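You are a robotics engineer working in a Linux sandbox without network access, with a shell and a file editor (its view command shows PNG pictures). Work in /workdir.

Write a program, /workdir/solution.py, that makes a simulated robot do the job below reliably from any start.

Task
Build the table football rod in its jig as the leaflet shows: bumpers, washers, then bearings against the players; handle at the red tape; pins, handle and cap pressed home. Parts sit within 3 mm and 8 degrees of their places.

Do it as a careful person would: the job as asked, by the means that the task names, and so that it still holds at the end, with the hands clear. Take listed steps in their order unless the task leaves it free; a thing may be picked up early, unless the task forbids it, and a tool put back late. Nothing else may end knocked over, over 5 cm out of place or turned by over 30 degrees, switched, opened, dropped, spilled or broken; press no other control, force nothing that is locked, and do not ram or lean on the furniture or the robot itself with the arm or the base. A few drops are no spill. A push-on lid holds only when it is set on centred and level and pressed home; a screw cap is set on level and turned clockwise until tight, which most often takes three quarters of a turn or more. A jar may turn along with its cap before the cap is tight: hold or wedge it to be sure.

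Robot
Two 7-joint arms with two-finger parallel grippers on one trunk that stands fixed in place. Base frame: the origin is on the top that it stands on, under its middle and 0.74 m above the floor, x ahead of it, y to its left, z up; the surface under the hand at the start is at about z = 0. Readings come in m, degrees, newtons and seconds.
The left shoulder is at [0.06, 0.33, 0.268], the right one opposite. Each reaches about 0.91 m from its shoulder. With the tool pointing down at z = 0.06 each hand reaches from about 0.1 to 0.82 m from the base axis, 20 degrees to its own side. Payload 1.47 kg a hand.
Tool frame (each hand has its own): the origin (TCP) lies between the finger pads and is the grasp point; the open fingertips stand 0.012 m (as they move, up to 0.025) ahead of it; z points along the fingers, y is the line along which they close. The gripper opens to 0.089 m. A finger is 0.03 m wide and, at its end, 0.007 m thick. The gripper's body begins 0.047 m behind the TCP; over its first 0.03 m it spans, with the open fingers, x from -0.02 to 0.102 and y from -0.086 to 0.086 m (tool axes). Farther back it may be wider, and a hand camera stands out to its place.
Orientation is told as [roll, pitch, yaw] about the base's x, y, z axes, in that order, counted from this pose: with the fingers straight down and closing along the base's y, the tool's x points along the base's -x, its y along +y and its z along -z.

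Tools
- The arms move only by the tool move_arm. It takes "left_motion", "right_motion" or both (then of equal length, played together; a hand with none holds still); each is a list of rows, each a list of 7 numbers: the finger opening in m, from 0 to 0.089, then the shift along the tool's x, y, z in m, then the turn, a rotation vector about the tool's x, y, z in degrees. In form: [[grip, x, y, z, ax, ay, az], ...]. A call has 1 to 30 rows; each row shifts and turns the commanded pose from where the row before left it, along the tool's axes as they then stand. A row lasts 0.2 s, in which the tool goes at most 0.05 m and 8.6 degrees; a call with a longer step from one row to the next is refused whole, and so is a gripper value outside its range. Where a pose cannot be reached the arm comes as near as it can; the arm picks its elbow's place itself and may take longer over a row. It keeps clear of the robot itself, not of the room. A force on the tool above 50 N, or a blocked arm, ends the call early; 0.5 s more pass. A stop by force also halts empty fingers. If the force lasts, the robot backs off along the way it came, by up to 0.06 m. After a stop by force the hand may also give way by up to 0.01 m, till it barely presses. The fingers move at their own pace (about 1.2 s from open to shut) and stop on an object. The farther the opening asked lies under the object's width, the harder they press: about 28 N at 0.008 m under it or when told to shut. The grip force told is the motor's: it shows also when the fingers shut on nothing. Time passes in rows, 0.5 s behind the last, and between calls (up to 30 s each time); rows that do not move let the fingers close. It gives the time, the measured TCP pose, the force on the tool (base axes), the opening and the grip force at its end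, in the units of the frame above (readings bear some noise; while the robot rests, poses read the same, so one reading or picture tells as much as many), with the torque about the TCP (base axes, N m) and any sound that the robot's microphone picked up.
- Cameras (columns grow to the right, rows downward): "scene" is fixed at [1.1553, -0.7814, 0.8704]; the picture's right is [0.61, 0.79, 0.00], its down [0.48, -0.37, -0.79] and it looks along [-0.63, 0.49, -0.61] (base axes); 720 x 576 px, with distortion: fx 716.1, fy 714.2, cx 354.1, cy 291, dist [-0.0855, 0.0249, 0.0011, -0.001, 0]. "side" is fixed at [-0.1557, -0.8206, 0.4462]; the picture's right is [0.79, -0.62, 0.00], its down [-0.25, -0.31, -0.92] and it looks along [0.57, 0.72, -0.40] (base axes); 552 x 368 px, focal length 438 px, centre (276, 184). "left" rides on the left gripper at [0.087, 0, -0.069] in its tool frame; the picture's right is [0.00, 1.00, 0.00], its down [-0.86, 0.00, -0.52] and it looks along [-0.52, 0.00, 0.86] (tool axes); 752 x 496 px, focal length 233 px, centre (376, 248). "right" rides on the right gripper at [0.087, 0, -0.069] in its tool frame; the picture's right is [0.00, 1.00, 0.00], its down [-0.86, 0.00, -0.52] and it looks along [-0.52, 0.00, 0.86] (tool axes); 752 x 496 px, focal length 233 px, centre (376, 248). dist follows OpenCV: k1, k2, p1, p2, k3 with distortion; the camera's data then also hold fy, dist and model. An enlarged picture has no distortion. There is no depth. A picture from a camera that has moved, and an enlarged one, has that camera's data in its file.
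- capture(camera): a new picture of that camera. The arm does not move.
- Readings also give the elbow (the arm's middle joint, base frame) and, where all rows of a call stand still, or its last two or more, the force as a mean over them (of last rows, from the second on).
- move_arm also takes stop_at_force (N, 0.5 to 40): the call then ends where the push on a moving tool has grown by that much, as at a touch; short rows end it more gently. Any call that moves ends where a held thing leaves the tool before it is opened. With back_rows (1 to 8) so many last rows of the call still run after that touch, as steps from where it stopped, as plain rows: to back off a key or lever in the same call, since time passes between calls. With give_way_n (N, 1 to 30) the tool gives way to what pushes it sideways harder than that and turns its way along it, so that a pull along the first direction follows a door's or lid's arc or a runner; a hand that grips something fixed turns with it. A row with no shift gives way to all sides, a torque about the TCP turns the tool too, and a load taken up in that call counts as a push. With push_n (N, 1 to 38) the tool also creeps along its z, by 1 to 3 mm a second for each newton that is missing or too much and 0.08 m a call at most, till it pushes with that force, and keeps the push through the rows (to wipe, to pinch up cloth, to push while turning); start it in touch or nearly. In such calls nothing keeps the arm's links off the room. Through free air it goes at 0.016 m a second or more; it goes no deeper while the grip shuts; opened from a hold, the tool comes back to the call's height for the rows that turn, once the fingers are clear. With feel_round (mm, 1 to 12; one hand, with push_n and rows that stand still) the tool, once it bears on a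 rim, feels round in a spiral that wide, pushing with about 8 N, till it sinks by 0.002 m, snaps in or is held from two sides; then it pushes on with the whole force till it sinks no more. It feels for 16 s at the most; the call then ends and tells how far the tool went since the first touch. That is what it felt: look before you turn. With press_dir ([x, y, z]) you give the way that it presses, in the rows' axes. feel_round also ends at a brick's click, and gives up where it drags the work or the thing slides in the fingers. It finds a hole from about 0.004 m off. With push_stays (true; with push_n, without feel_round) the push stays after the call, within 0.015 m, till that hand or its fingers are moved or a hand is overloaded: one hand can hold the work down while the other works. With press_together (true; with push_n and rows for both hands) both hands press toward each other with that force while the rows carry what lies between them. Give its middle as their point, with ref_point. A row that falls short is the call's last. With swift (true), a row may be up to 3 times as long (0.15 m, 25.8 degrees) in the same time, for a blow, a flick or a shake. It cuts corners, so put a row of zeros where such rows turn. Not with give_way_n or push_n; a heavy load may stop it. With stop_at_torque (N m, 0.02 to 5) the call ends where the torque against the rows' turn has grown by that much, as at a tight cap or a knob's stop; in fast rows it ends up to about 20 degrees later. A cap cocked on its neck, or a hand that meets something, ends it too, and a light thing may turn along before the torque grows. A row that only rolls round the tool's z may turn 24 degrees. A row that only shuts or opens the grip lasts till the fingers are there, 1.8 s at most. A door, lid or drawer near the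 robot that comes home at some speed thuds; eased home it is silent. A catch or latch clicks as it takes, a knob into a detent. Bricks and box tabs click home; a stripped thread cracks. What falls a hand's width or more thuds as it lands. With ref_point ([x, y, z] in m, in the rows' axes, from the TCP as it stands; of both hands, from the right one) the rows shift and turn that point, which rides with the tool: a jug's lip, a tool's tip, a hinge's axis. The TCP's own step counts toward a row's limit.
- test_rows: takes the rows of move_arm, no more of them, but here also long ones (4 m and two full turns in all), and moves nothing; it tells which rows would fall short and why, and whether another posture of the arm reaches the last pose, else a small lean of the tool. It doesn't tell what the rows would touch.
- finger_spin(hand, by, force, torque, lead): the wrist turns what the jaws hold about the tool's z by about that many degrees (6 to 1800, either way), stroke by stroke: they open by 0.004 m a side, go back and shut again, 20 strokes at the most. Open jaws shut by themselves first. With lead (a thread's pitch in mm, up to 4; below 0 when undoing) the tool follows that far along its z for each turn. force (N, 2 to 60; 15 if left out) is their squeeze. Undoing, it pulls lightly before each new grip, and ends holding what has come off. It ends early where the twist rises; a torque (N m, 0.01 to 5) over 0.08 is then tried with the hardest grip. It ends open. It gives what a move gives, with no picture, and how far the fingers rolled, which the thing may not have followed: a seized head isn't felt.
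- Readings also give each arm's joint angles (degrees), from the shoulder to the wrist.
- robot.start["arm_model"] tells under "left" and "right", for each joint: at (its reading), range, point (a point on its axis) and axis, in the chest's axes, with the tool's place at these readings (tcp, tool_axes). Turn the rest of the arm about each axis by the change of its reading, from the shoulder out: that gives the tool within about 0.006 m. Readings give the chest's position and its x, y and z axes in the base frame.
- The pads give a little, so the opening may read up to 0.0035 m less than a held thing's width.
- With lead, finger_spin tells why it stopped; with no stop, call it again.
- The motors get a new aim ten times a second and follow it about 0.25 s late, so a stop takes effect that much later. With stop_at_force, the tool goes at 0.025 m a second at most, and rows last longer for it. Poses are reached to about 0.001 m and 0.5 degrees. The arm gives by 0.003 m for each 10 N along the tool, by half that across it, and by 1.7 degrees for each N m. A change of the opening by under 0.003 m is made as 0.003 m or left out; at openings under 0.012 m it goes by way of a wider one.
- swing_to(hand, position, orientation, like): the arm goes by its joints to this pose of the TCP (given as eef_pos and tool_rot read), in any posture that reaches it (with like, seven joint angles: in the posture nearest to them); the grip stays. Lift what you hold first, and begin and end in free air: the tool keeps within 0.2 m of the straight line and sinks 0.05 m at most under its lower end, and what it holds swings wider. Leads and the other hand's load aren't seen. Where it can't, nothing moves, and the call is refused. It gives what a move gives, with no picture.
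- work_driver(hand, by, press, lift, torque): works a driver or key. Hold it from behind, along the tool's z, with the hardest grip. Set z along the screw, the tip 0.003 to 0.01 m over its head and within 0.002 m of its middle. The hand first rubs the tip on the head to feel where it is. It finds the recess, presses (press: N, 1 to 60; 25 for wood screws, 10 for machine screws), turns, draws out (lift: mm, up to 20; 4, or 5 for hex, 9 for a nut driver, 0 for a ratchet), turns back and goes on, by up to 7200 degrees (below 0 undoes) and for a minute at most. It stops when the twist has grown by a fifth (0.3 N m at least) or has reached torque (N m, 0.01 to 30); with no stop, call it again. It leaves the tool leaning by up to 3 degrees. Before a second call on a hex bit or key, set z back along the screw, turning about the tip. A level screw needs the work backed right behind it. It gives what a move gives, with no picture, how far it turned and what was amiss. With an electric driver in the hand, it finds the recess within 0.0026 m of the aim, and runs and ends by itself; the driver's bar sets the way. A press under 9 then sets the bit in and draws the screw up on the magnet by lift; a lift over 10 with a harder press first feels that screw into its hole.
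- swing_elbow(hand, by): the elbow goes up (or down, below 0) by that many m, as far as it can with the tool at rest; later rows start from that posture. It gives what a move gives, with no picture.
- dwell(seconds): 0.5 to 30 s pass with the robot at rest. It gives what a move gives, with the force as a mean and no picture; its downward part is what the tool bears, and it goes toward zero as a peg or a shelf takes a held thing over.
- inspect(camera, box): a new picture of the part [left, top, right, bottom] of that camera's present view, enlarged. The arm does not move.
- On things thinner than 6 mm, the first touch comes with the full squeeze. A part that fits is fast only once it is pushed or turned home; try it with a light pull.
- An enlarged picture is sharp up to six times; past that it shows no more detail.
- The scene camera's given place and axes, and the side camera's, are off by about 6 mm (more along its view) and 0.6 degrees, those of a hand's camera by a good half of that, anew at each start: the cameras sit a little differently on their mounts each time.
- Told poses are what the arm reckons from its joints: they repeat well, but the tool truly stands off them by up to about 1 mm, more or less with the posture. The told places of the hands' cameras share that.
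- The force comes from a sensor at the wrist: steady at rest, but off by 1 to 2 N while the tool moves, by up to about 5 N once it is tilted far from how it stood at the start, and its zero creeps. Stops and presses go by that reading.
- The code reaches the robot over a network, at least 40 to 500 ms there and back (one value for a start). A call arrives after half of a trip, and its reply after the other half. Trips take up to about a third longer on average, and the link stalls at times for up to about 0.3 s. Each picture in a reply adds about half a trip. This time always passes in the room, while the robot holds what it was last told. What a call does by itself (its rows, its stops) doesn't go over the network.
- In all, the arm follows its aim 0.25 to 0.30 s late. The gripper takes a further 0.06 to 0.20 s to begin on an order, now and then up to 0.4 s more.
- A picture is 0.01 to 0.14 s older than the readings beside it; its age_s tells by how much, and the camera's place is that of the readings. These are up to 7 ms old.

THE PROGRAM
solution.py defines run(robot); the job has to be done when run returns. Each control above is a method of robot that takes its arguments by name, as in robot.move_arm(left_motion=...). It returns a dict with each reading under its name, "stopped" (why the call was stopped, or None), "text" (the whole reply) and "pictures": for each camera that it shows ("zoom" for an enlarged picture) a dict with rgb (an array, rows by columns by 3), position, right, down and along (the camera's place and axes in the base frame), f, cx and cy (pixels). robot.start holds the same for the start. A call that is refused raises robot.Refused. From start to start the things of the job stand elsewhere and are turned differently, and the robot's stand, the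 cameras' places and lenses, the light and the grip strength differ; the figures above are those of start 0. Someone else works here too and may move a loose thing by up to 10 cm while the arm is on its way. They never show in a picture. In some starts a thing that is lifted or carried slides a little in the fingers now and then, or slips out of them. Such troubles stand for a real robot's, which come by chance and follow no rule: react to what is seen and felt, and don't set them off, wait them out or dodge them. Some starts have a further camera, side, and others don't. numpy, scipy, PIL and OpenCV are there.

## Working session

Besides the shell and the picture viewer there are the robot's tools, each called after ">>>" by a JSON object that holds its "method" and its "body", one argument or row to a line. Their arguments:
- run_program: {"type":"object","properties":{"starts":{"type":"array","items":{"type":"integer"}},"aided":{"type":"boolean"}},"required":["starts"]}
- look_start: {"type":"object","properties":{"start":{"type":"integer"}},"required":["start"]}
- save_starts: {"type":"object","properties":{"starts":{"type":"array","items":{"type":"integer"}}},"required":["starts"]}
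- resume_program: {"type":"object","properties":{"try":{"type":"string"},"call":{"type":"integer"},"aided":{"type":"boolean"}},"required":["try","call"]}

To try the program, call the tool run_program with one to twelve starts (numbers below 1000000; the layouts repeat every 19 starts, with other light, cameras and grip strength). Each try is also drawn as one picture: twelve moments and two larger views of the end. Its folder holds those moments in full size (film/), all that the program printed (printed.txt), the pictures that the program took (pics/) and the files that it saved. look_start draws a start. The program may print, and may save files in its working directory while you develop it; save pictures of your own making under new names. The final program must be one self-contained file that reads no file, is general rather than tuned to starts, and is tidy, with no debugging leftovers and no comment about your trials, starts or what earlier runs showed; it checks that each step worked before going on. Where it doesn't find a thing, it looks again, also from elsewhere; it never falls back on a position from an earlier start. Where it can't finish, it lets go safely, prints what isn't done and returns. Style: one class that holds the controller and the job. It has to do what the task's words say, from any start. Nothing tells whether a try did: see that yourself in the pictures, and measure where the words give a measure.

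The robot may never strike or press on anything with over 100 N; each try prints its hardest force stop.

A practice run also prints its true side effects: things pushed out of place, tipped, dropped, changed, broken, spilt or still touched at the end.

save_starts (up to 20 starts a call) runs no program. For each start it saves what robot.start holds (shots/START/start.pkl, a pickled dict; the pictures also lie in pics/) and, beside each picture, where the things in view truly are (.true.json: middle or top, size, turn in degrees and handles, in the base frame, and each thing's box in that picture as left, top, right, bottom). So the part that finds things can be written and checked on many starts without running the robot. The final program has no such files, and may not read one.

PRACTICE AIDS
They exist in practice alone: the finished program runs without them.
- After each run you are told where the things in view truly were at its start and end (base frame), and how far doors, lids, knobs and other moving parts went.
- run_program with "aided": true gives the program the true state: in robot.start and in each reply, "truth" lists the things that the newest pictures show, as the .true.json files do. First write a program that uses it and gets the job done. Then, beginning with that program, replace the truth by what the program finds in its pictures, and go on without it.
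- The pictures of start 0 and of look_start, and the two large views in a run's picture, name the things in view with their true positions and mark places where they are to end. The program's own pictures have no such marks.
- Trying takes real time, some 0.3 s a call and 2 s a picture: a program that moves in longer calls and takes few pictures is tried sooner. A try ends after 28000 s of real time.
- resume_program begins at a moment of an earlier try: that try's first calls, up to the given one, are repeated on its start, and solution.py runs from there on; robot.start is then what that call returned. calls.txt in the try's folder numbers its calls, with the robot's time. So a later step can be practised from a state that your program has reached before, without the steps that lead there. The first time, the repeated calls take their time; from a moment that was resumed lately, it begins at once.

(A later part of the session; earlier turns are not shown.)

```bash
cd /workdir && cat src/c_motion.py
```

```text
class Trouble(Exception):
    """The job cannot go on. Its argument says why."""


class Lost(Exception):
    """A thing has left the fingers. Its argument is that thing."""


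class Blocked(Exception):
    """An arm did not get to where it was sent."""


class RodBuilder:
    """Drives the robot and does the job. Lengths are in m, angles in degrees, forces in N."""

    def __init__(self, robot):
        self.robot = robot
        self.state = robot.start
        self.arms = robot.start["arm_model"]
        self.chest = np.array(robot.start["chest position"])
        self.bias = {hand: np.zeros(3) for hand in HANDS}
        self.aim = {hand: self.pose(hand) for hand in HANDS}
        self.opening = {hand: min(MAX_OPENING, self.width(hand)) for hand in HANDS}
        self.shoulder = {hand: self.chest + self.arms[hand]["point"][0] for hand in HANDS}
        self.mount, self.lens = {}, {}
        for hand in HANDS:
            picture = robot.start["pictures"][hand]
            tool = frame(spot(self.pose(hand)), np.array(self.arms[hand]["tool_axes"]).T)
            self.mount[hand] = inverse(tool) @ told_pose(picture)
            self.lens[hand] = picture["f"], np.array([picture["cx"], picture["cy"]]), picture["rgb"].shape[1::-1]
        self.mount_error = {hand: np.eye(4) for hand in HANDS}
        self.things = []
        self.table = None
        self.held = {hand: None for hand in HANDS}
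        self.snaps = 0
        self.setbacks = []
        self.walls = [(frame(self.chest * [1, 1, 0]), block("grey", 45, 45, (0, 600)))]
        self.walls += [(frame(self.shoulder[hand] * [1, 1, 0], turn(Z, yaw)), block("white", half, half, (0, top)))
                       for hand in HANDS for yaw in (0.0, 30.0, 60.0) for half, top in ((45, 330), (52, 12))]

    # ------------------------------------------------------------------ readings

    def read(self, reply):
        self.state = reply
        self.snaps += sum(line.count("snap") for line in reply["text"].splitlines() if line.startswith("heard"))

    def pose(self, hand):
        roll, pitch, yaw = self.state[hand + "_tool_rot"]
        return frame(self.state[hand + "_eef_pos"] - self.bias[hand], attitude(yaw, pitch, roll))

    def joints(self, hand):
        return np.array(self.state[hand + "_joint angles"], float)

    def width(self, hand):
        return self.state[hand + "_grip_width"]

    def force(self, hand):
        return np.array(self.state[hand + "_contact_force"])

    def held_pose(self, hand):
        return self.pose(hand) @ inverse(self.held[hand][1])

    def mind_hold(self):
        """Fingers that reach the opening asked for hold nothing."""
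        for hand in HANDS:
            if self.held[hand] and self.width(hand) < self.opening[hand] + 0.0007:
                thing = self.held[hand][0]
                thing.pose, self.held[hand] = self.held_pose(hand), None
                raise Lost(thing)

    # ------------------------------------------------------------------ kinematics and clearance

    def chain(self, hand, angles):
        """The tool's poses, and each joint's point and axis, for rows of joint angles."""
        arm = self.arms[hand]
        pose = frame(np.tile(self.chest, (len(angles), 1)))
        points, spins = [], []
        for point, spin, change in zip(arm["point"], arm["axis"], (angles - arm["at"]).T):
            points.append(placed(pose, [point])[:, 0])
            spins.append(pose[:, :3, :3] @ unit(spin))
            swing = turn(spin, change)
            pose = pose @ frame(point - swing @ point, swing)
        tool = Rotation.from_matrix(np.array(arm["tool_axes"]).T).as_matrix()
        return pose @ frame(arm["tcp"], tool), np.stack(points, 1), np.stack(spins, 1)

    def postures(self, hand, poses, seeds=None):
        """Joint angles with the elbow up for tool poses, and the degrees left to the nearest stop."""
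        if seeds is None:
            seeds = np.tile([0.0, 0.0, 0.0, 125.0, 0.0, 55.0, 0.0], (len(poses), 1))
            wrist = spot(poses) - 0.2 * axis(poses, 2) - self.shoulder[hand]
            seeds[:, 0] = heading(wrist) * self.arms[hand]["axis"][0][2]
            tool, _, spins = self.chain(hand, seeds)
            across = np.einsum("ni,ni->n", np.cross(axis(tool, 1), axis(poses, 1)), spins[:, 6])
            seeds[:, 6] = np.degrees(np.arctan2(across, np.einsum("ni,ni->n", axis(tool, 1), axis(poses, 1))))
        angles = np.array(seeds, float)
        low, high = np.array(self.arms[hand]["range"]).T
        for _ in range(30):
            tool, points, spins = self.chain(hand, angles)
            tilt = Rotation.from_matrix(poses[:, :3, :3] @ tool[:, :3, :3].swapaxes(1, 2)).as_rotvec()
            error = np.hstack([spot(poses) - spot(tool), 0.3 * tilt])
            lever = np.concatenate([np.cross(spins, spot(tool)[:, None] - points), 0.3 * spins], 2)
            solver = lever @ np.linalg.inv(lever.swapaxes(1, 2) @ lever + 1e-4 * np.eye(6))
            wish = np.radians(angles) * [0, 0, -0.5, 0, 0, 0, 0]
            rest = error - np.einsum("nji,nj->ni", lever, wish)
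            step = wish + np.einsum("nji,ni->nj", solver, rest)
            angles += np.degrees(step / np.maximum(1.0, np.abs(step).max(1, keepdims=True) / 0.4))
            angles[:, 6] = wrap(angles[:, 6])
            angles[:, :6] = np.clip(angles[:, :6], low[:6], high[:6])
        spare = np.minimum(angles - low, high - angles)
        spare[:, 3] = np.minimum(spare[:, 3], angles[:, 3] - 25.0)
        return angles, np.where(np.linalg.norm(error, axis=1) < 0.002, spare.min(1), -90.0)

    def pieces(self, skip=()):
        """The pieces of all known things that no hand holds, each with its thing's pose."""
        skip = [thing.name for thing in skip] + [held[0].name for held in self.held.values() if held]
        return [(thing.pose, part) for thing in self.things if thing.name not in skip for part in DRAWINGS[thing.kind]]

    def clearance(self, clouds, room, skip=(), enough=0.03):
        """How much more than its room each cloud of points keeps from the things in the room."""
        least = np.full(len(clouds), enough)
        reach = enough + np.max(room)
        low, high = clouds.min(1) - reach, clouds.max(1) + reach
        for pose, part in self.walls + self.pieces(skip):
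            middle, half = placed(pose, part.middle), np.abs(pose[:3, :3]) @ (part.high - part.middle)
            near = ((middle + half > low) & (middle - half < high)).all(1)
            if part.solid and near.any():
                local = (clouds[near] - spot(pose)) @ pose[:3, :3]
                outside = np.maximum(part.low - local, local - part.high)
                distance = np.sqrt((np.maximum(outside, 0.0) ** 2).sum(2)) + np.minimum(outside.max(2), 0.0)
                if part.radius:
                    distance = np.maximum(distance, np.linalg.norm((local - part.middle)[..., 1:], axis=2) - part.radius)
                elif len(part.planes) == 5:
                    distance = np.maximum(distance, (local @ part.planes[:, :3].T + part.planes[:, 3]).max(2))
                least[near] = np.minimum(least[near], (distance - room).min(1))
        return least

    def arm_clearance(self, hand, angles, opening, skip=(), load=()):
        """The same for the forearm, the hand and points that the hand carries, with the table and the parked arm."""
        tool, points, spins = self.chain(hand, angles)
        local, room = hand_cloud(opening)
        local = np.concatenate([local, np.reshape(load, (-1, 3))])
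        room = np.concatenate([room, np.zeros(len(load))])
        elbow, wrist, flange = points[:, 3], points[:, 5], spot(tool) - 0.24 * axis(tool, 2)
        links = [elbow + (wrist - elbow) * share for share in np.linspace(0.3, 1.0, 7)]
        links += [flange, flange + 0.05 * axis(tool, 2), flange + 0.09 * axis(tool, 2)]
        clouds = np.concatenate([placed(tool, local), np.stack(links, 1)], 1)
        room = np.concatenate([room, np.full(len(links), 0.058)])
        over_table = (clouds[:, :, 2] - room)[:, room > 0].min(1)
        aside = clouds - self.shoulder[OTHER[hand]]
        aside -= np.maximum(aside[..., 2:], 0.0) * [-0.3, SIDE[hand] * 0.67, 0.0]
        from_other = (np.linalg.norm(aside[..., :2], axis=2) - room).min(1) - ARM_ROOM
        return np.min([self.clearance(clouds, room, skip), over_table, from_other], 0)

    def rate(self, hand, poses, opening, skip=(), ample=0.006, slanted=False):
        """Marks tool poses from 1 (roomy and well in reach) to below 0 (not possible), with the way to them,
        which is straight down or else along the fingers."""
        angles, spare = self.postures(hand, poses)
        marks = np.minimum((spare - 4.0) / 14.0, 1.0)
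        able = marks > 0
        if able.any():
            free, (cloud, room) = self.arm_clearance(hand, angles[able], opening, skip), hand_cloud(opening)
            for rise in DESCENT:
                left = poses[able][free > 0]
                clouds = placed(left @ frame(-Z * rise) if slanted else shifted(left, Z * rise), cloud)
                free[free > 0] = np.minimum(free[free > 0], self.clearance(clouds, room, skip, ample))
            free = np.minimum(free / ample, 1.0)
            marks[able] = np.minimum(marks[able], free) * 0.8 + 0.1 * (marks[able] + free) * (free > 0)
        for pose, share in (setback[1:] for setback in self.setbacks if setback[0] == hand):
            alike = (np.linalg.norm((spot(poses) - spot(pose)) * [1, 1, 0.4], axis=1) < 0.035) & (
                (poses[:, :3, :3] * pose[:3, :3]).sum((1, 2)) > 2.9)
            marks[alike & (marks > 0)] *= share
        return marks

    # ------------------------------------------------------------------ moves

    def rows(self, hand, goal, step, least=1):
        """Rows that lead from the present aim to a pose along a straight line."""
        change = inverse(self.aim[hand]) @ goal
        spin = Rotation.from_matrix(change[:3, :3]).as_rotvec(degrees=True)
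        count = int(np.ceil(max(least, np.linalg.norm(spot(change)) / step, np.linalg.norm(spin) / 8.0)))
        shifts = Rotation.from_rotvec(-np.outer(np.arange(count) / count, spin), degrees=True).apply(spot(change)) / count
        return [[self.opening[hand], *map(float, shift), *map(float, spin / count)] for shift in shifts]

    def still(self, hand, count=1):
        return [[self.opening[hand]] + [0.0] * 6] * count

    def play(self, motions, **options):
        """Plays the rows of one or both hands. Returns False if they did not run to their end."""
        length = max(len(rows) for rows in motions.values())
        motions = {hand: rows + self.still(hand, length - len(rows)) for hand, rows in motions.items()}
        for start in range(0, length, 30):
            part = {hand: rows[start:start + 30] for hand, rows in motions.items()}
            self.read(self.robot.move_arm(**{hand + "_motion": rows for hand, rows in part.items()}, **options))
            cut = bool(self.state["stopped"]) or "out of reach" in self.state["text"]
            missed = []
            for hand, rows in part.items():
                before = after = self.aim[hand]
                for row in rows:
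                    after = after @ twist([*row[1:4], *np.radians(row[4:])])
                way = spot(after) - spot(before)
                if f"{hand} hand out of reach" in self.state["text"] and apart(after, self.pose(hand), 0.003, 3.0):
                    missed.append((hand, after, 0.0))
                if cut and "on the row's line" in self.state["text"] and np.linalg.norm(way) > 1e-6:
                    after = shifted(before, unit(way) * ((spot(self.pose(hand)) - spot(before)) @ unit(way)))
                elif cut or "push_n" in options or "give_way_n" in options:
                    after = self.pose(hand)
                slack = 0.004 + 3 * GIVE * np.linalg.norm(self.force(hand))
                self.aim[hand] = after if np.linalg.norm(spot(after) - spot(self.pose(hand))) < slack else self.pose(hand)
            self.mind_hold()
            if missed:
                self.setbacks += missed
                raise Blocked("a pose is out of reach")
            if cut:
                return False
        return True

    def move_all(self, poses, step=0.02, rest=0, **options):
        """Moves one hand or both to their poses, so that they arrive together."""
        count = max(len(self.rows(hand, pose, step)) for hand, pose in poses.items())
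        return self.play({hand: self.rows(hand, pose, step, count) + self.still(hand, rest) for hand, pose in poses.items()},
                         **options)

    def move(self, hand, pose, step=0.04, **options):
        return self.move_all({hand: pose}, step, **options)

    def shift(self, hand, offset, **options):
        return self.move(hand, shifted(self.aim[hand], offset), **options)

    def shift_both(self, offset, **options):
        return self.move_all({hand: shifted(self.aim[hand], offset) for hand in HANDS}, **options)

    def press(self, goals, ways, force, snaps=1):
        """Pushes tools on along their ways in short steps, in line with their goals and keeping pace with each
        other, till all bear the force or so many snaps are heard. Eases off, and returns how short they stayed."""
        zero, snaps = {hand: self.force(hand) for hand in goals}, self.snaps + snaps
        for _ in range(50):
            errors = {hand: spot(goal) - spot(self.pose(hand)) for hand, goal in goals.items()}
            short = {hand: errors[hand] @ ways[hand] for hand in goals}
            felt = {hand: self.force(hand) - zero[hand] for hand in goals}
            least = min(-felt[hand] @ ways[hand] for hand in goals)
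            if least > force - 1.0 or self.snaps >= snaps or np.mean(list(short.values())) < -0.006:
                break
            steps = {hand: 0.75 * GIVE * (ways[hand] * min(force + 1.0, least + 5.0) + felt[hand])
                     + 0.5 * (errors[hand] - ways[hand] * short[hand]) for hand in goals}
            if not self.move_all({hand: shifted(self.aim[hand], steps[hand]) for hand in goals}):
                break
        self.move_all({hand: shifted(self.pose(hand), -ways[hand] * 0.003) for hand in goals}, step=0.0005)
        self.move_all({hand: shifted(self.aim[hand], -ways[hand] * 0.007) for hand in goals}, step=0.004)
        return short

    def settle(self, hand, pose, within=0.0005):
        """Moves to a pose and takes out what the joints' friction leaves of the way."""
        self.move(hand, pose, step=0.02, rest=1)
        for _ in range(6):
            error = spot(pose) - spot(self.pose(hand))
            if np.linalg.norm(error) < within or np.linalg.norm(error) > 0.004:
                break
            self.shift(hand, error * 0.5)

    def set_grip(self, hand, opening):
        self.opening[hand] = float(np.clip(opening, 0.0, MAX_OPENING))
        self.play({hand: self.still(hand)})

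    def grip_both(self, opening):
        self.opening = {hand: opening for hand in HANDS}
        self.play({hand: self.still(hand) for hand in HANDS})

    def swing(self, hand, pose, angles):
        roll, pitch, yaw = Rotation.from_matrix(pose[:3, :3] @ np.diag([-1.0, 1.0, -1.0])).as_euler("xyz", degrees=True)
        try:
            self.read(self.robot.swing_to(hand=hand, position=(spot(pose) + self.bias[hand]).tolist(),
                                          orientation=[roll, pitch, yaw], like=angles.tolist()))
        except self.robot.Refused:
            return self.move(hand, pose)
        self.aim[hand] = self.pose(hand) if self.state["stopped"] else pose
        self.mind_hold()
        return not self.state["stopped"]

    def glide(self, hand, pose, angles):
        """A slow hop, so that a load that slips out is not flung away. A posture that strays is set right after it."""
        setbacks = self.setbacks[:]
        try:
            if not self.move(hand, pose, step=0.018):
                return False
        except Blocked:
            self.setbacks = setbacks
            return self.swing(hand, pose, angles)
        return np.abs(self.joints(hand) - angles).max() < 15.0 or self.swing(hand, pose, angles)

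    def route(self, hand, goal):
        """Postures that lead to a goal posture with the arm and its load clear of the room."""
        ends = np.array([self.joints(hand), goal])
        poses = self.chain(hand, ends)[0]
        load = ()
        if self.held[hand]:
            thing, grasp = self.held[hand]
            load = placed(inverse(grasp), np.concatenate([lattice(part.low, part.high, 0.03)
                                                          for part in DRAWINGS[thing.kind] if part.solid]))
        wanted = min(0.02, self.arm_clearance(hand, ends, self.opening[hand], load=load).min() - 0.002)
        best = -np.inf, None
        for rise, hub in ((0, 0), (0, 0.12), (0.04, 0), (0.04, 0.16), (0.1, 0), (0.08, 0.22), (0.15, 0.3)):
            stops = list(ends)
            if rise:
                raised, spare = self.postures(hand, shifted(poses, Z * rise), ends)
                stops[1:1] = list(raised[spare > 0])
            if hub:
                middle = ends.mean(0)[None]
                pose = self.chain(hand, middle)[0]
                outward = (spot(pose)[0] - self.shoulder[hand]) * [1, 1, 0]
                pose[0, :3, 3] += unit(outward) * (np.clip(np.linalg.norm(outward), 0.27, 0.42) - np.linalg.norm(outward))
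                pose[0, 2, 3] = max(hub, spot(poses)[:, 2].mean())
                middle, spare = self.postures(hand, pose, middle)
                stops[len(stops) // 2:len(stops) // 2] = list(middle[spare > 0])
            way = np.concatenate([np.linspace(a, b, 3 + int(np.abs(b - a).max() / 4)) for a, b in zip(stops, stops[1:])])
            free = self.arm_clearance(hand, way, self.opening[hand], load=load).min()
            if free > best[0]:
                best = free, stops
            if free >= wanted:
                break
        return best[1]

    def travel(self, hand, pose):
        """Goes through free air to a pose, by the joints, in hops that stay near a checked path."""
        stops = self.route(hand, self.postures(hand, pose[None])[0][0])
        hop, span = (self.glide, LOADED_HOP) if self.held[hand] else (self.swing, FREE_HOP)
        hops = []
        for first, last in zip(stops, stops[1:]):
            count = int(np.ceil(np.max(np.abs(last - first) / span)))
            hops += list(np.linspace(first, last, max(count, 1) + 1)[1:])
        try:
            for angles, via in zip(hops, [*self.chain(hand, np.array(hops))[0][:-1], pose]):
                if not hop(hand, via, angles):
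                    raise Blocked("an arm was stopped on its way")
        except Blocked:
            self.setbacks.append((hand, pose, 0.0))
            raise
        self.play({hand: self.still(hand)})

    def park(self, hand):
        pose = frame(self.shoulder[hand] * [1, 1, 0] + [0.12, SIDE[hand] * 0.27, 0.27], attitude(180 + SIDE[hand] * 60))
        if apart(self.pose(hand), pose, 0.02, 10.0):
            self.travel(hand, pose)

    # ------------------------------------------------------------------ cameras

    def camera(self, hand, pose=None):
        """The whole view that the hand's camera has with the tool at a pose, without a picture."""
        f, centre, size = self.lens[hand]
        pose = self.pose(hand) if pose is None else pose
        return SimpleNamespace(f=f, centre=centre - 0.5, size=np.array(size, float),
                               pose=pose @ self.mount[hand] @ self.mount_error[hand])

    def enlarge(self, hand, box):
        picture = self.robot.inspect(camera=hand, box=[int(round(edge)) for edge in box])["pictures"]["zoom"]
        pose = shifted(told_pose(picture) @ self.mount_error[hand], -self.bias[hand])
        return make_view(picture, pose, [(self.pose(hand), part) for part in finger_pieces(self.width(hand))], hand)

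    def snap(self, hand, point, span):
        """An enlarged picture of a region, span wide, round a point."""
        camera = self.camera(hand)
        depth = max((point - spot(camera.pose)) @ axis(camera.pose, 2), 0.03)
        half = np.minimum(max(40.0, camera.f * span / depth / 2), camera.size / 2)
        middle = np.clip(project(camera, point), half, camera.size - half)
        return self.enlarge(hand, [*(middle - half), *(middle + half)])

    def viewpoint(self, hand, point, distance, yaw, slant=0.0):
        """Tool poses whose camera sees a point from this far, slant degrees off the plumb line."""
        axes = attitude(yaw, 12.0 - slant)
        line = axes @ turn(Y, -12.0) @ Z
        return frame(point - line * distance - axes @ spot(self.mount[hand]), axes)

    def visit(self, point, distance, yaws=YAWS, slants=SLANTS, unlike=()):
        """Brings the camera of the hand that suits best over a point, away from where some views were taken; from
        other sides or from farther off only where it must. Returns that hand, or None."""
        stands = [(distance, yaw, slant, 0.1 * rank) for rank, slant in enumerate(slants) for yaw in yaws]
        stands += [(distance + more, yaw, slant, 0.6 + 2.0 * more + slant / 300)
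                   for more, slant, yaw in product((0.0, 0.07), SLANTS, YAWS)]
        options = []
        for hand in HANDS:
            poses = np.array([self.viewpoint(hand, point, *stand[:3]) for stand in stands])
            effort = np.abs(self.postures(hand, poses)[0] - self.joints(hand)).max(1) / 1000
            for view in unlike:
                effort += 2.0 * np.exp(-(np.linalg.norm(spot(poses @ self.mount[hand]) - spot(view.pose), axis=1) / 0.1) ** 2)
            marks = self.rate(hand, poses, self.opening[hand], ample=0.02)
            options += [(mark - cost - stand[3], hand, pose)
                        for mark, cost, stand, pose in zip(marks, effort, stands, poses) if mark > 0]
        if not options:
            return None
        _, hand, pose = max(options, key=lambda option: option[0])
        self.park(OTHER[hand])
        try:
            self.travel(hand, pose)
        except Blocked:
            return self.visit(point, distance, yaws, slants, unlike)
        return hand
```

```bash
cd /workdir && cat src/e_handling.py
```

```text
    # ------------------------------------------------------------------ taking and setting down

    def grasps(self, thing):
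        """Ways to hold a part that lies as usual with nothing over it: the tool's pose in its frame, its width
        there, and a demerit."""
        if askew(thing.kind, thing.pose) or not self.can_slide(thing, Z * HOVER):
            return []
        ways, level = [], turn(Z, heading(axis(thing.pose, 1)) - 90.0)
        ground = min(self.ground(spot(thing.pose)), max(0.0, corners_of(thing.kind, thing.pose)[:, 2].min() + 0.001))
        grips = UPENDED_GRIPS if upright(thing.pose) else GRIPS
        for yaw, width, (along, height), depth, floor, pitches, aside, demerit in grips.get(thing.kind, ()):
            middle = spot(thing.pose) + (axis(thing.pose, 0) * along + Z * height) * MM
            rolls = (0, -10, 10) if demerit and depth > 0 else (0,)
            for side, pitch, roll, offset in product((0.0, 180.0), pitches, rolls, {0, -aside, aside}):
                axes = level @ attitude(yaw + side, pitch, roll)
                pose = frame(middle - axes @ [offset * MM, 0.0, tip_reach(width * MM) - depth * MM], axes)
                lift = max(0.0, ground + floor * MM - lowest_tip(pose, width * MM))
                if lift <= 0.7 * max(depth, 0) * MM:
                    ways.append(SimpleNamespace(
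                        pose=inverse(thing.pose) @ shifted(pose, Z * lift), width=width * MM, exact=not demerit, slanted=False,
                        demerit=demerit + abs(pitch - pitches[0]) / 250 + (abs(offset) + abs(roll)) / 150))
        return ways

    def pinches(self, thing):
        """Ways to pinch any part anywhere between two opposite sides, going in and out along the fingers."""
        ways, points = [], placed(thing.pose, skin(thing.kind, 6000)[0])
        middle, lines = points.mean(0), thing.pose[:3, :3].T
        if thing.kind not in HALVES and upright(thing.pose):
            lines = turn(Z, np.arange(0.0, 180.0, 30.0)) @ X
        for line, side, pitch in product(lines, (0.0, 180.0), LEANS + (-40, 45, 60)):
            axes = turn(Z, heading(line) - 90.0) @ turn(X, slope(line)) @ attitude(side, pitch)
            if abs(slope(line)) > 35.0 or not self.can_slide(thing, -axes[:, 2] * HOVER):
                continue
            local = (points - middle) @ axes
            for offset in np.arange(local[:, 0].min() - 0.003, local[:, 0].max() + 0.004, 0.005):
                beside, found = local[np.abs(local[:, 0] - offset) < FINGER_EDGE], []
                for tip in beside[:, 2].min() + np.arange(0.004, 0.03, 0.003):
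                    between = beside[beside[:, 2] < tip]
                    faces = between[:, 1].min(), between[:, 1].max()
                    inner = between[(np.abs(between[:, 0] - offset) < 0.009) & (between[:, 2] < tip - 0.002)]
                    pads = [inner[np.abs(inner[:, 1] - face) < 0.00015][:, ::2] for face in faces]
                    width = round(faces[1] - faces[0], 3)
                    pose = frame(middle + axes @ [offset, np.mean(faces), tip - tip_reach(width)], axes)
                    if (min(map(len, pads)) > 5 and np.linalg.norm(pads[0].mean(0) - pads[1].mean(0)) < 0.004
                            and width < 0.06 and tip - local[:, 2].min() < 0.06 and lowest_tip(pose, width) > 0.0008):
                        x, z = pads[0].mean(0)
                        found.append(SimpleNamespace(pose=inverse(thing.pose) @ pose, width=width, slanted=True, demerit=(
                            0.1 + abs(pitch) / 400 + abs(x - offset) / 0.05 + 0.3 * max(0.0, 1.0 - (tip - z) / 0.006))))
                ways += found[:3:2]
        return ways

    def marks(self, thing, ways, poses, gap, skip=(), slanted=False):
        """Marks for holding a thing at some poses, by hand, pose and way to hold it."""
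        marks = np.zeros((len(HANDS), len(poses), len(ways)))
        for width in {way.width for way in ways}:
            chosen = [index for index, way in enumerate(ways) if way.width == width]
            tools = (np.asarray(poses)[:, None] @ np.array([ways[index].pose for index in chosen])).reshape(-1, 4, 4)
            for row, hand in enumerate(HANDS):
                low = self.rate(hand, tools, width + gap, (thing, *skip), slanted=slanted)
                high = (self.postures(hand, shifted(tools, Z * HOVER))[1] - 3.0) / 10.0
                mark = np.minimum(low, high)
                marks[row][:, chosen] = (mark * (1.0 - 0.5 * axis(tools, 1)[:, 2] ** 2 * (mark > 0))).reshape(len(poses), -1)
        return marks - [way.demerit for way in ways] * (marks > 0) * marks

    def open_places(self, thing, axes=None):
        """Poses on open table, away from where the rod is to go, at which a thing can be put down in some attitude."""
        ground = level_grid(0.012)[70:250:10, 220:-220:10].reshape(-1, 3)
        free = np.minimum(self.clearance(ground[:, None], 0.0, (thing,), enough=0.1),
                          np.abs(placed(inverse(self.all_of("jig")[0].pose), ground)[:, 0]) - 0.02)
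        merit = np.minimum(free - extent(thing.kind)[1], 0.045) - 0.03 * np.abs(ground[:, 1])
        if axes is None:
            axes = (thing.pose if thing.kind in UPENDED and upright(thing.pose) else LIES[thing.kind])[:3, :3]
        lie = frame(-axes @ extent(thing.kind)[0], axes)
        lie = shifted(lie, -Z * corners_of(thing.kind, lie)[:, 2].min())
        poses = []
        for _ in range(3):
            place = ground[merit.argmax()] * [1, 1, 0]
            merit[np.linalg.norm(ground - place, axis=1) < 0.15] = -1.0
            poses += list(frame(place, turn(Z, np.arange(0.0, 360.0, 30.0))) @ lie)
        return np.array(poses)

    @staticmethod
    def best_plan(thing, ways, here, there, goals, direct=False):
        """The hand, way and goal with the best marks both for taking a thing and for setting it down."""
        both = np.minimum(here, there) + 0.1 * (here + there) * (np.minimum(here, there) > 0)
        both *= (0.9 + 0.1 * axis(goals, 0) @ axis(thing.pose, 0))[:, None] if thing.kind in IN_TRAY else 1.0
        row, goal, way = np.unravel_index(np.argmax(both), both.shape)
        return SimpleNamespace(thing=thing, hand=HANDS[row], way=ways[way], goal=goals[goal], direct=direct, mark=both.max())

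    def plan_usual(self, thing, goals, skip, aside):
        """Picks a hand, a way to hold the thing and a goal; or a place on the way, if none suits."""
        ways = self.grasps(thing)
        exact = [way for way in ways if way.exact]
        if not exact:
            return SimpleNamespace(thing=thing, direct=False, mark=0.0)
        there = self.marks(thing, exact, goals, 0.004, skip)
        direct = self.best_plan(thing, exact, self.marks(thing, exact, [thing.pose], 0.005), there, goals, True)
        if direct.mark > 0.5 and not aside:
            return direct
        here = self.marks(thing, ways, [thing.pose], 0.005)
        places = self.open_places(thing)
        onward = np.minimum(self.marks(thing, exact, places, 0.012), there.max(1, keepdims=True)).max((0, 2))
        chosen = np.argsort(-here.max((0, 1)))[:8]
        ways = [ways[index] for index in chosen]
        down = np.minimum(self.marks(thing, ways, places, 0.008), onward[:, None])
        staged = self.best_plan(thing, ways, here[:, :, chosen], down, places)
        return staged if aside or direct.mark <= 0 or staged.mark > 1.3 * direct.mark + 0.15 else direct

    def plan(self, thing, goals, skip=(), aside=False):
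        """A part that cannot be taken as usual is pinched and laid on open table. One that has tumbled too far for
        that is set down so that it topples the right way, or stands nearer to it."""
        best = self.plan_usual(thing, goals, skip, aside)
        if best.mark > TIGHT:
            return best
        ways = self.pinches(thing)
        here = self.marks(thing, ways, [thing.pose], 0.005, slanted=True)
        tilts = [tilt for tilt in (45, 60, 75, 90) if tilt < 75.0 - slope(axis(thing.pose, 2)) and thing.kind in HALVES]
        for axes in [None] + [turn(about, tilt) for tilt in tilts for about in (Y, -Y, X, -X)]:
            places = self.open_places(thing, axes)
            tools = [(shifted(places[0], Z * 0.001) @ way.pose, way.width) for way in ways]
            merits = [lowest_tip(*tool) > 0 and placed(tool[0], hand_cloud(0.05)[0])[:, 2].min() > -0.003 for tool in tools]
            merits = np.maximum(here.max((0, 1)), 0.0) * merits
            chosen = np.argsort(-merits)[:min(10, np.count_nonzero(merits))]
            if len(chosen):
                some = [ways[index] for index in chosen]
                plan = self.best_plan(thing, some, here[:, :, chosen], self.marks(thing, some, places, 0.008), places)
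                best = max(best, plan, key=lambda plan: plan.mark)
            if best.mark > min(FAIR, 0.7 * here.max(initial=0.0)):
                break
        return best

    def pick(self, hand, thing, way):
        """Takes a thing and lifts it. Returns False if it has to be planned anew."""
        def mark(gap, ample=0.006):
            return self.rate(hand, (thing.pose @ way.pose)[None], way.width + gap, (thing,), ample, way.slanted)[0]

        self.park(OTHER[hand])
        planned = thing.pose
        up = -axis(planned @ way.pose, 2) if way.slanted else Z
        gap = max((0.02, 0.014, 0.009, 0.005), key=lambda gap: gap + mark(gap, 0.003))
        self.set_grip(hand, max(way.width + gap, 0.024))
        self.travel(hand, shifted(planned @ way.pose, up * HOVER))
        turns = [0.0, -8.0, 8.0] + ([180.0, 172.0, 188.0] if thing.kind == "pin" else [])
        if not self.look_at(hand, thing, (3, 3, 0, 0, 0, 6), turns):
            self.find_again(thing)
            return False
        tool = thing.pose @ way.pose
        if angle_between(thing.pose, planned) > 15 or mark(gap) <= 0:
            return False
        self.opening[hand] = way.width + gap
        self.settle(hand, shifted(tool, up * 0.03))
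        if self.shift(hand, -up * 0.012, step=0.004, stop_at_force=4.0):
            self.settle(hand, shifted(tool, up * 0.018))
            self.shift(hand, -up * 0.018, step=0.003, rest=1, stop_at_force=4.0)
        if (spot(self.pose(hand)) - spot(tool)) @ up > 0.002:
            self.setbacks += [(either, pose, 0.3) for either in HANDS for pose in (tool, tool @ END_FOR_END)]
            self.shift(hand, up * HOVER)
            return False
        self.settle(hand, tool)
        self.set_grip(hand, way.width - SQUEEZE.get(thing.kind, 0.008))
        if abs(self.width(hand) - way.width) > 0.0045:
            self.setbacks.append((hand, tool, 0.6))
            self.release(hand, way.width + gap, up)
            return False
        self.held[hand] = thing, inverse(thing.pose) @ tool @ frame(spot(inverse(tool) @ self.pose(hand)) * [1, 0, 1])
        self.shift(hand, up * 0.012, step=0.006)
        self.shift(hand, up * (HOVER - 0.012), step=0.02)
        return True

    def release(self, hand, opening, up=Z):
        """Opens the fingers and lifts the hand as far as it will go."""
        if self.held[hand]:
            self.held[hand][0].pose = self.held_pose(hand)
        self.held[hand] = None
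        self.set_grip(hand, opening)
        with suppress(Blocked):
            self.shift(hand, up * 0.015, step=0.008)
            self.shift(hand, up * (HOVER - 0.015))

    def carry(self, hand, pose, toward=None):
        """Brings the held thing to a pose in free air and returns a view of it. If it has slid, it is set down."""
        self.travel(hand, pose @ self.held[hand][1])
        view = self.look_in_hand(hand, toward)
        if view is None:
            raise Lost(self.put_aside(hand))
        return view

    def bring(self, hand, pose):
        """Moves the held thing to a pose nearby, on a way that should be free."""
        tool = pose @ self.held[hand][1]
        if not self.move(hand, tool, step=0.005, stop_at_force=5.0):
            self.setbacks.append((hand, tool, 0.3))
            self.shift(hand, Z * HOVER)
            raise Blocked("something is in the way of a part")
        self.settle(hand, tool)

    def feel_down(self, hand, goal, force=3.0):
        """Lowers the held thing to a goal's height, or till it touches. Returns how far above it it stays."""
        def above():
            return spot(self.held_pose(hand))[2] - spot(goal)[2]

        self.shift(hand, -Z * (above() + 0.002), step=0.0015, rest=1, stop_at_force=force)
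        return above()

    def ease_off(self, hand):
        """Stops pressing down, so that the fingers do not drag the thing along as they open."""
        self.move(hand, shifted(self.pose(hand), Z * 0.0005))

    def put_down(self, hand, pose):
        """Sets the held thing on the table, however it has come to sit in the fingers."""
        thing, grasp = self.held[hand]
        self.travel(hand, shifted(pose, Z * HOVER) @ grasp)
        doubt = 0.008 if self.look_in_hand(hand) else 0.028
        self.shift(hand, Z * (doubt - corners_of(thing.kind, self.held_pose(hand))[:, 2].min()), step=0.02)
        self.shift(hand, -Z * (doubt + 0.004), step=0.0015, rest=1, stop_at_force=2.0)
        self.ease_off(hand)
        self.release(hand, self.width(hand) + 0.012)
        thing.pose = shifted(pose, (spot(thing.pose) - spot(pose)) * [1, 1, 0])
        if askew(thing.kind, pose):
            self.find_again(thing)

    def put_aside(self, hand):
        """Sets the held thing on the best open place, if need be as it lay before, and returns it."""
        thing, grasp = self.held[hand]
        places = np.concatenate([self.open_places(thing), self.open_places(thing, thing.pose[:3, :3])])
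        marks = self.rate(hand, shifted(places, Z * 0.003) @ grasp, self.opening[hand] + 0.02)
        marks[:len(marks) // 2] *= 3.0
        self.put_down(hand, places[marks.argmax()])
        return thing

    def handiest(self, stages, opening, skip, hands=HANDS):
        """The hand, and the first pose of the series, that suit best all along; and their mark."""
        options = []
        for hand in hands:
            marks = np.min([self.rate(hand, poses, opening, skip) for poses in stages], 0)
            effort = np.abs(self.postures(hand, stages[0])[0] - self.joints(hand)).max(1) / 1000
            effort += np.linalg.norm(spot(stages[0]) - self.shoulder[hand], axis=1) + 2.0 * (1.0 + axis(stages[0], 2)[:, 2])
            best = np.argmax(marks - effort)
            options.append((marks[best] - effort[best], hand, stages[0][best], marks[best]))
        return max(options, key=lambda option: option[0])[1:]

    def plan_shove(self, thing, push):
        """How shut fingers can best move a thing over the ground, and a mark. A part is dragged by its top, and
        a pin rolls at half the fingers' pace as it goes sideways. Anything else is pushed from behind."""
        way, corners, start = unit(push), corners_of(thing.kind, thing.pose), spot(thing.pose)
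        if thing.kind in GRIPS:
            along, across, _ = level_axes(thing.pose).T
            radius = DRAWINGS["pin"][0].high[2] * (thing.kind == "pin")
            slack = across * (push @ across) * (radius > 0)
            middle = np.append(start[:2], corners[:, 2].max() - radius) - slack / 2
            tools = np.array([frame(middle, turn(along, lean) @ attitude(heading(along) + yaw))
                              @ frame([x, y, -radius - tip_reach(0.0)]) for lean, yaw, x, y in product(
                                  (0, -12, 12) if radius else (0,), range(0, 360, 30), (0, -0.007, 0.007), (0, -0.004, 0.004))])
        else:
            slack = way * 0.004
            behind = start + way * (((corners - start) @ way).min() - FINGER_EDGE) - slack + Z * 0.007
            tools = np.array([frame(behind, attitude(heading(way) + yaw, pitch, roll)) @ frame(-Z * tip_reach(0.0))
                              for yaw, pitch, roll in product((0, 180), LEANS[:3], LEANS[:3])])
        stages = [shifted(tools, offset) for offset in (*np.linspace(0.0, push + slack, 5), Z * HOVER)]
        hand, tool, mark = self.handiest(stages, 0.0, [thing])
        return SimpleNamespace(hand=hand, tool=tool, push=push, stroke=push + slack, mark=mark)

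    def can_slide(self, thing, push):
        """Whether a thing can be moved so without running into another."""
        swept = placed(thing.pose, skin(thing.kind, 400)[0]) + np.linspace(0.0, 1.0, 12)[:, None, None] * push
        free = self.clearance(swept, 0.0, [thing])
        return free.min() > min(free[0], 0.0) - 0.0015

    def shove(self, thing, plan):
        hand, before = plan.hand, thing.pose
        self.park(OTHER[hand])
        self.set_grip(hand, 0.0)
        self.travel(hand, shifted(plan.tool, Z * HOVER))
        self.settle(hand, shifted(plan.tool, Z * 0.035))
        arrived = self.move(hand, shifted(plan.tool, Z * 0.004), step=0.005, stop_at_force=4.0)
        if arrived and thing.kind in GRIPS:
            self.shift(hand, -Z * 0.008, step=0.001, stop_at_force=2.5)
            self.shift(hand, plan.stroke, step=0.003, push_n=4.0, press_dir=(-self.aim[hand][2, :3]).tolist())
        elif arrived:
            self.shift(hand, -Z * 0.004)
            self.shift(hand, plan.stroke, step=0.003, stop_at_force=5.0)
            self.shift(hand, -unit(plan.stroke) * 0.003)
        self.shift(hand, Z * HOVER)
        self.set_grip(hand, 0.04)
        self.find_again(thing)
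        if not apart(before, thing.pose, 0.004, 15.0):
            self.setbacks.append((hand, plan.tool, 0.3))

    def openness(self, thing, pushes):
        """The share of the space round a thing that is empty, after each of some pushes."""
        half = DRAWINGS[thing.kind][0].high[1]
        rings = [(*point, height) for more, height in ((0.005, 0.004), (0.011, 0.004), (0.018, 0.008), (0.028, 0.018))
                 for point in circle(half + more, 24)]
        points = spot(thing.pose) * [1, 1, 0] + Z * self.ground(spot(thing.pose)) + pushes[:, None] + rings
        return (self.clearance(points.reshape(-1, 1, 3), 0.0, [thing]) > 0).reshape(len(pushes), -1).mean(1)

    def free(self, thing):
        """Drags a part that is hard to take to where it has more room. Returns False if there is no way to."""
        if thing.kind in IN_TRAY:
            return False
        asides = (0, -6, 6, -12, 12) if thing.kind == "pin" else (0, -20, 20, -40, 40)
        pushes = np.array(list(product((0, -15, 15, -30, 30, -50, 50, -75, 75), asides, [0]))) @ level_axes(thing.pose).T * MM
        pushes = pushes[[self.can_slide(thing, push) for push in pushes]]
        room = self.openness(thing, pushes)
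        gains = room - room[0] - 0.02 - np.linalg.norm(pushes, axis=1)
        best = SimpleNamespace(mark=0.0)
        for index in np.argsort(-gains)[:min(8, np.sum(gains > 0))]:
            best = max(best, self.plan_shove(thing, pushes[index]), key=lambda plan: plan.mark)
            if best.mark > FAIR:
                break
        if best.mark > 0:
            self.shove(thing, best)
        return best.mark > 0

    def loose(self, kind):
        """The parts of a kind that are still to be fitted; one that has strayed onto the jig comes first."""
        things, jig = [thing for thing in self.all_of(kind) if not thing.fitted], self.all_of("jig")[0]
        return [thing for thing in things if not gap_to(jig.pose, DRAWINGS["jig"][0], spot(thing.pose))[:2].any()] or things

    def fetch(self, things, goals, skip=(), aside=False):
        """Gets one of some things into a hand that can bring it to one of the goals; or only lays it on open table."""
        setbacks = len(self.setbacks)
        for _ in range(12):
            plans = [self.plan(thing, goals, skip, aside) for thing in things]
            plan = max(plans, key=lambda plan: plan.mark + 0.5 * plan.direct * (plan.mark > FAIR))
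            if plan.mark < (TIGHT if len(self.setbacks) == setbacks else 3 * TIGHT):
                before = plan.thing.pose
                self.find_again(plan.thing)
                if apart(before, plan.thing.pose, 0.005, 10.0) or self.free(plan.thing):
                    continue
                plan = self.plan(plan.thing, goals, skip, aside)
            if plan.mark <= 0:
                break
            if self.pick(plan.hand, plan.thing, plan.way):
                if not plan.direct:
                    self.put_down(plan.hand, plan.goal)
                if plan.direct or aside:
                    return plan.hand, plan.thing, plan.goal
        if not aside:
            raise Trouble(f"a {things[0].kind} could not be taken")
```

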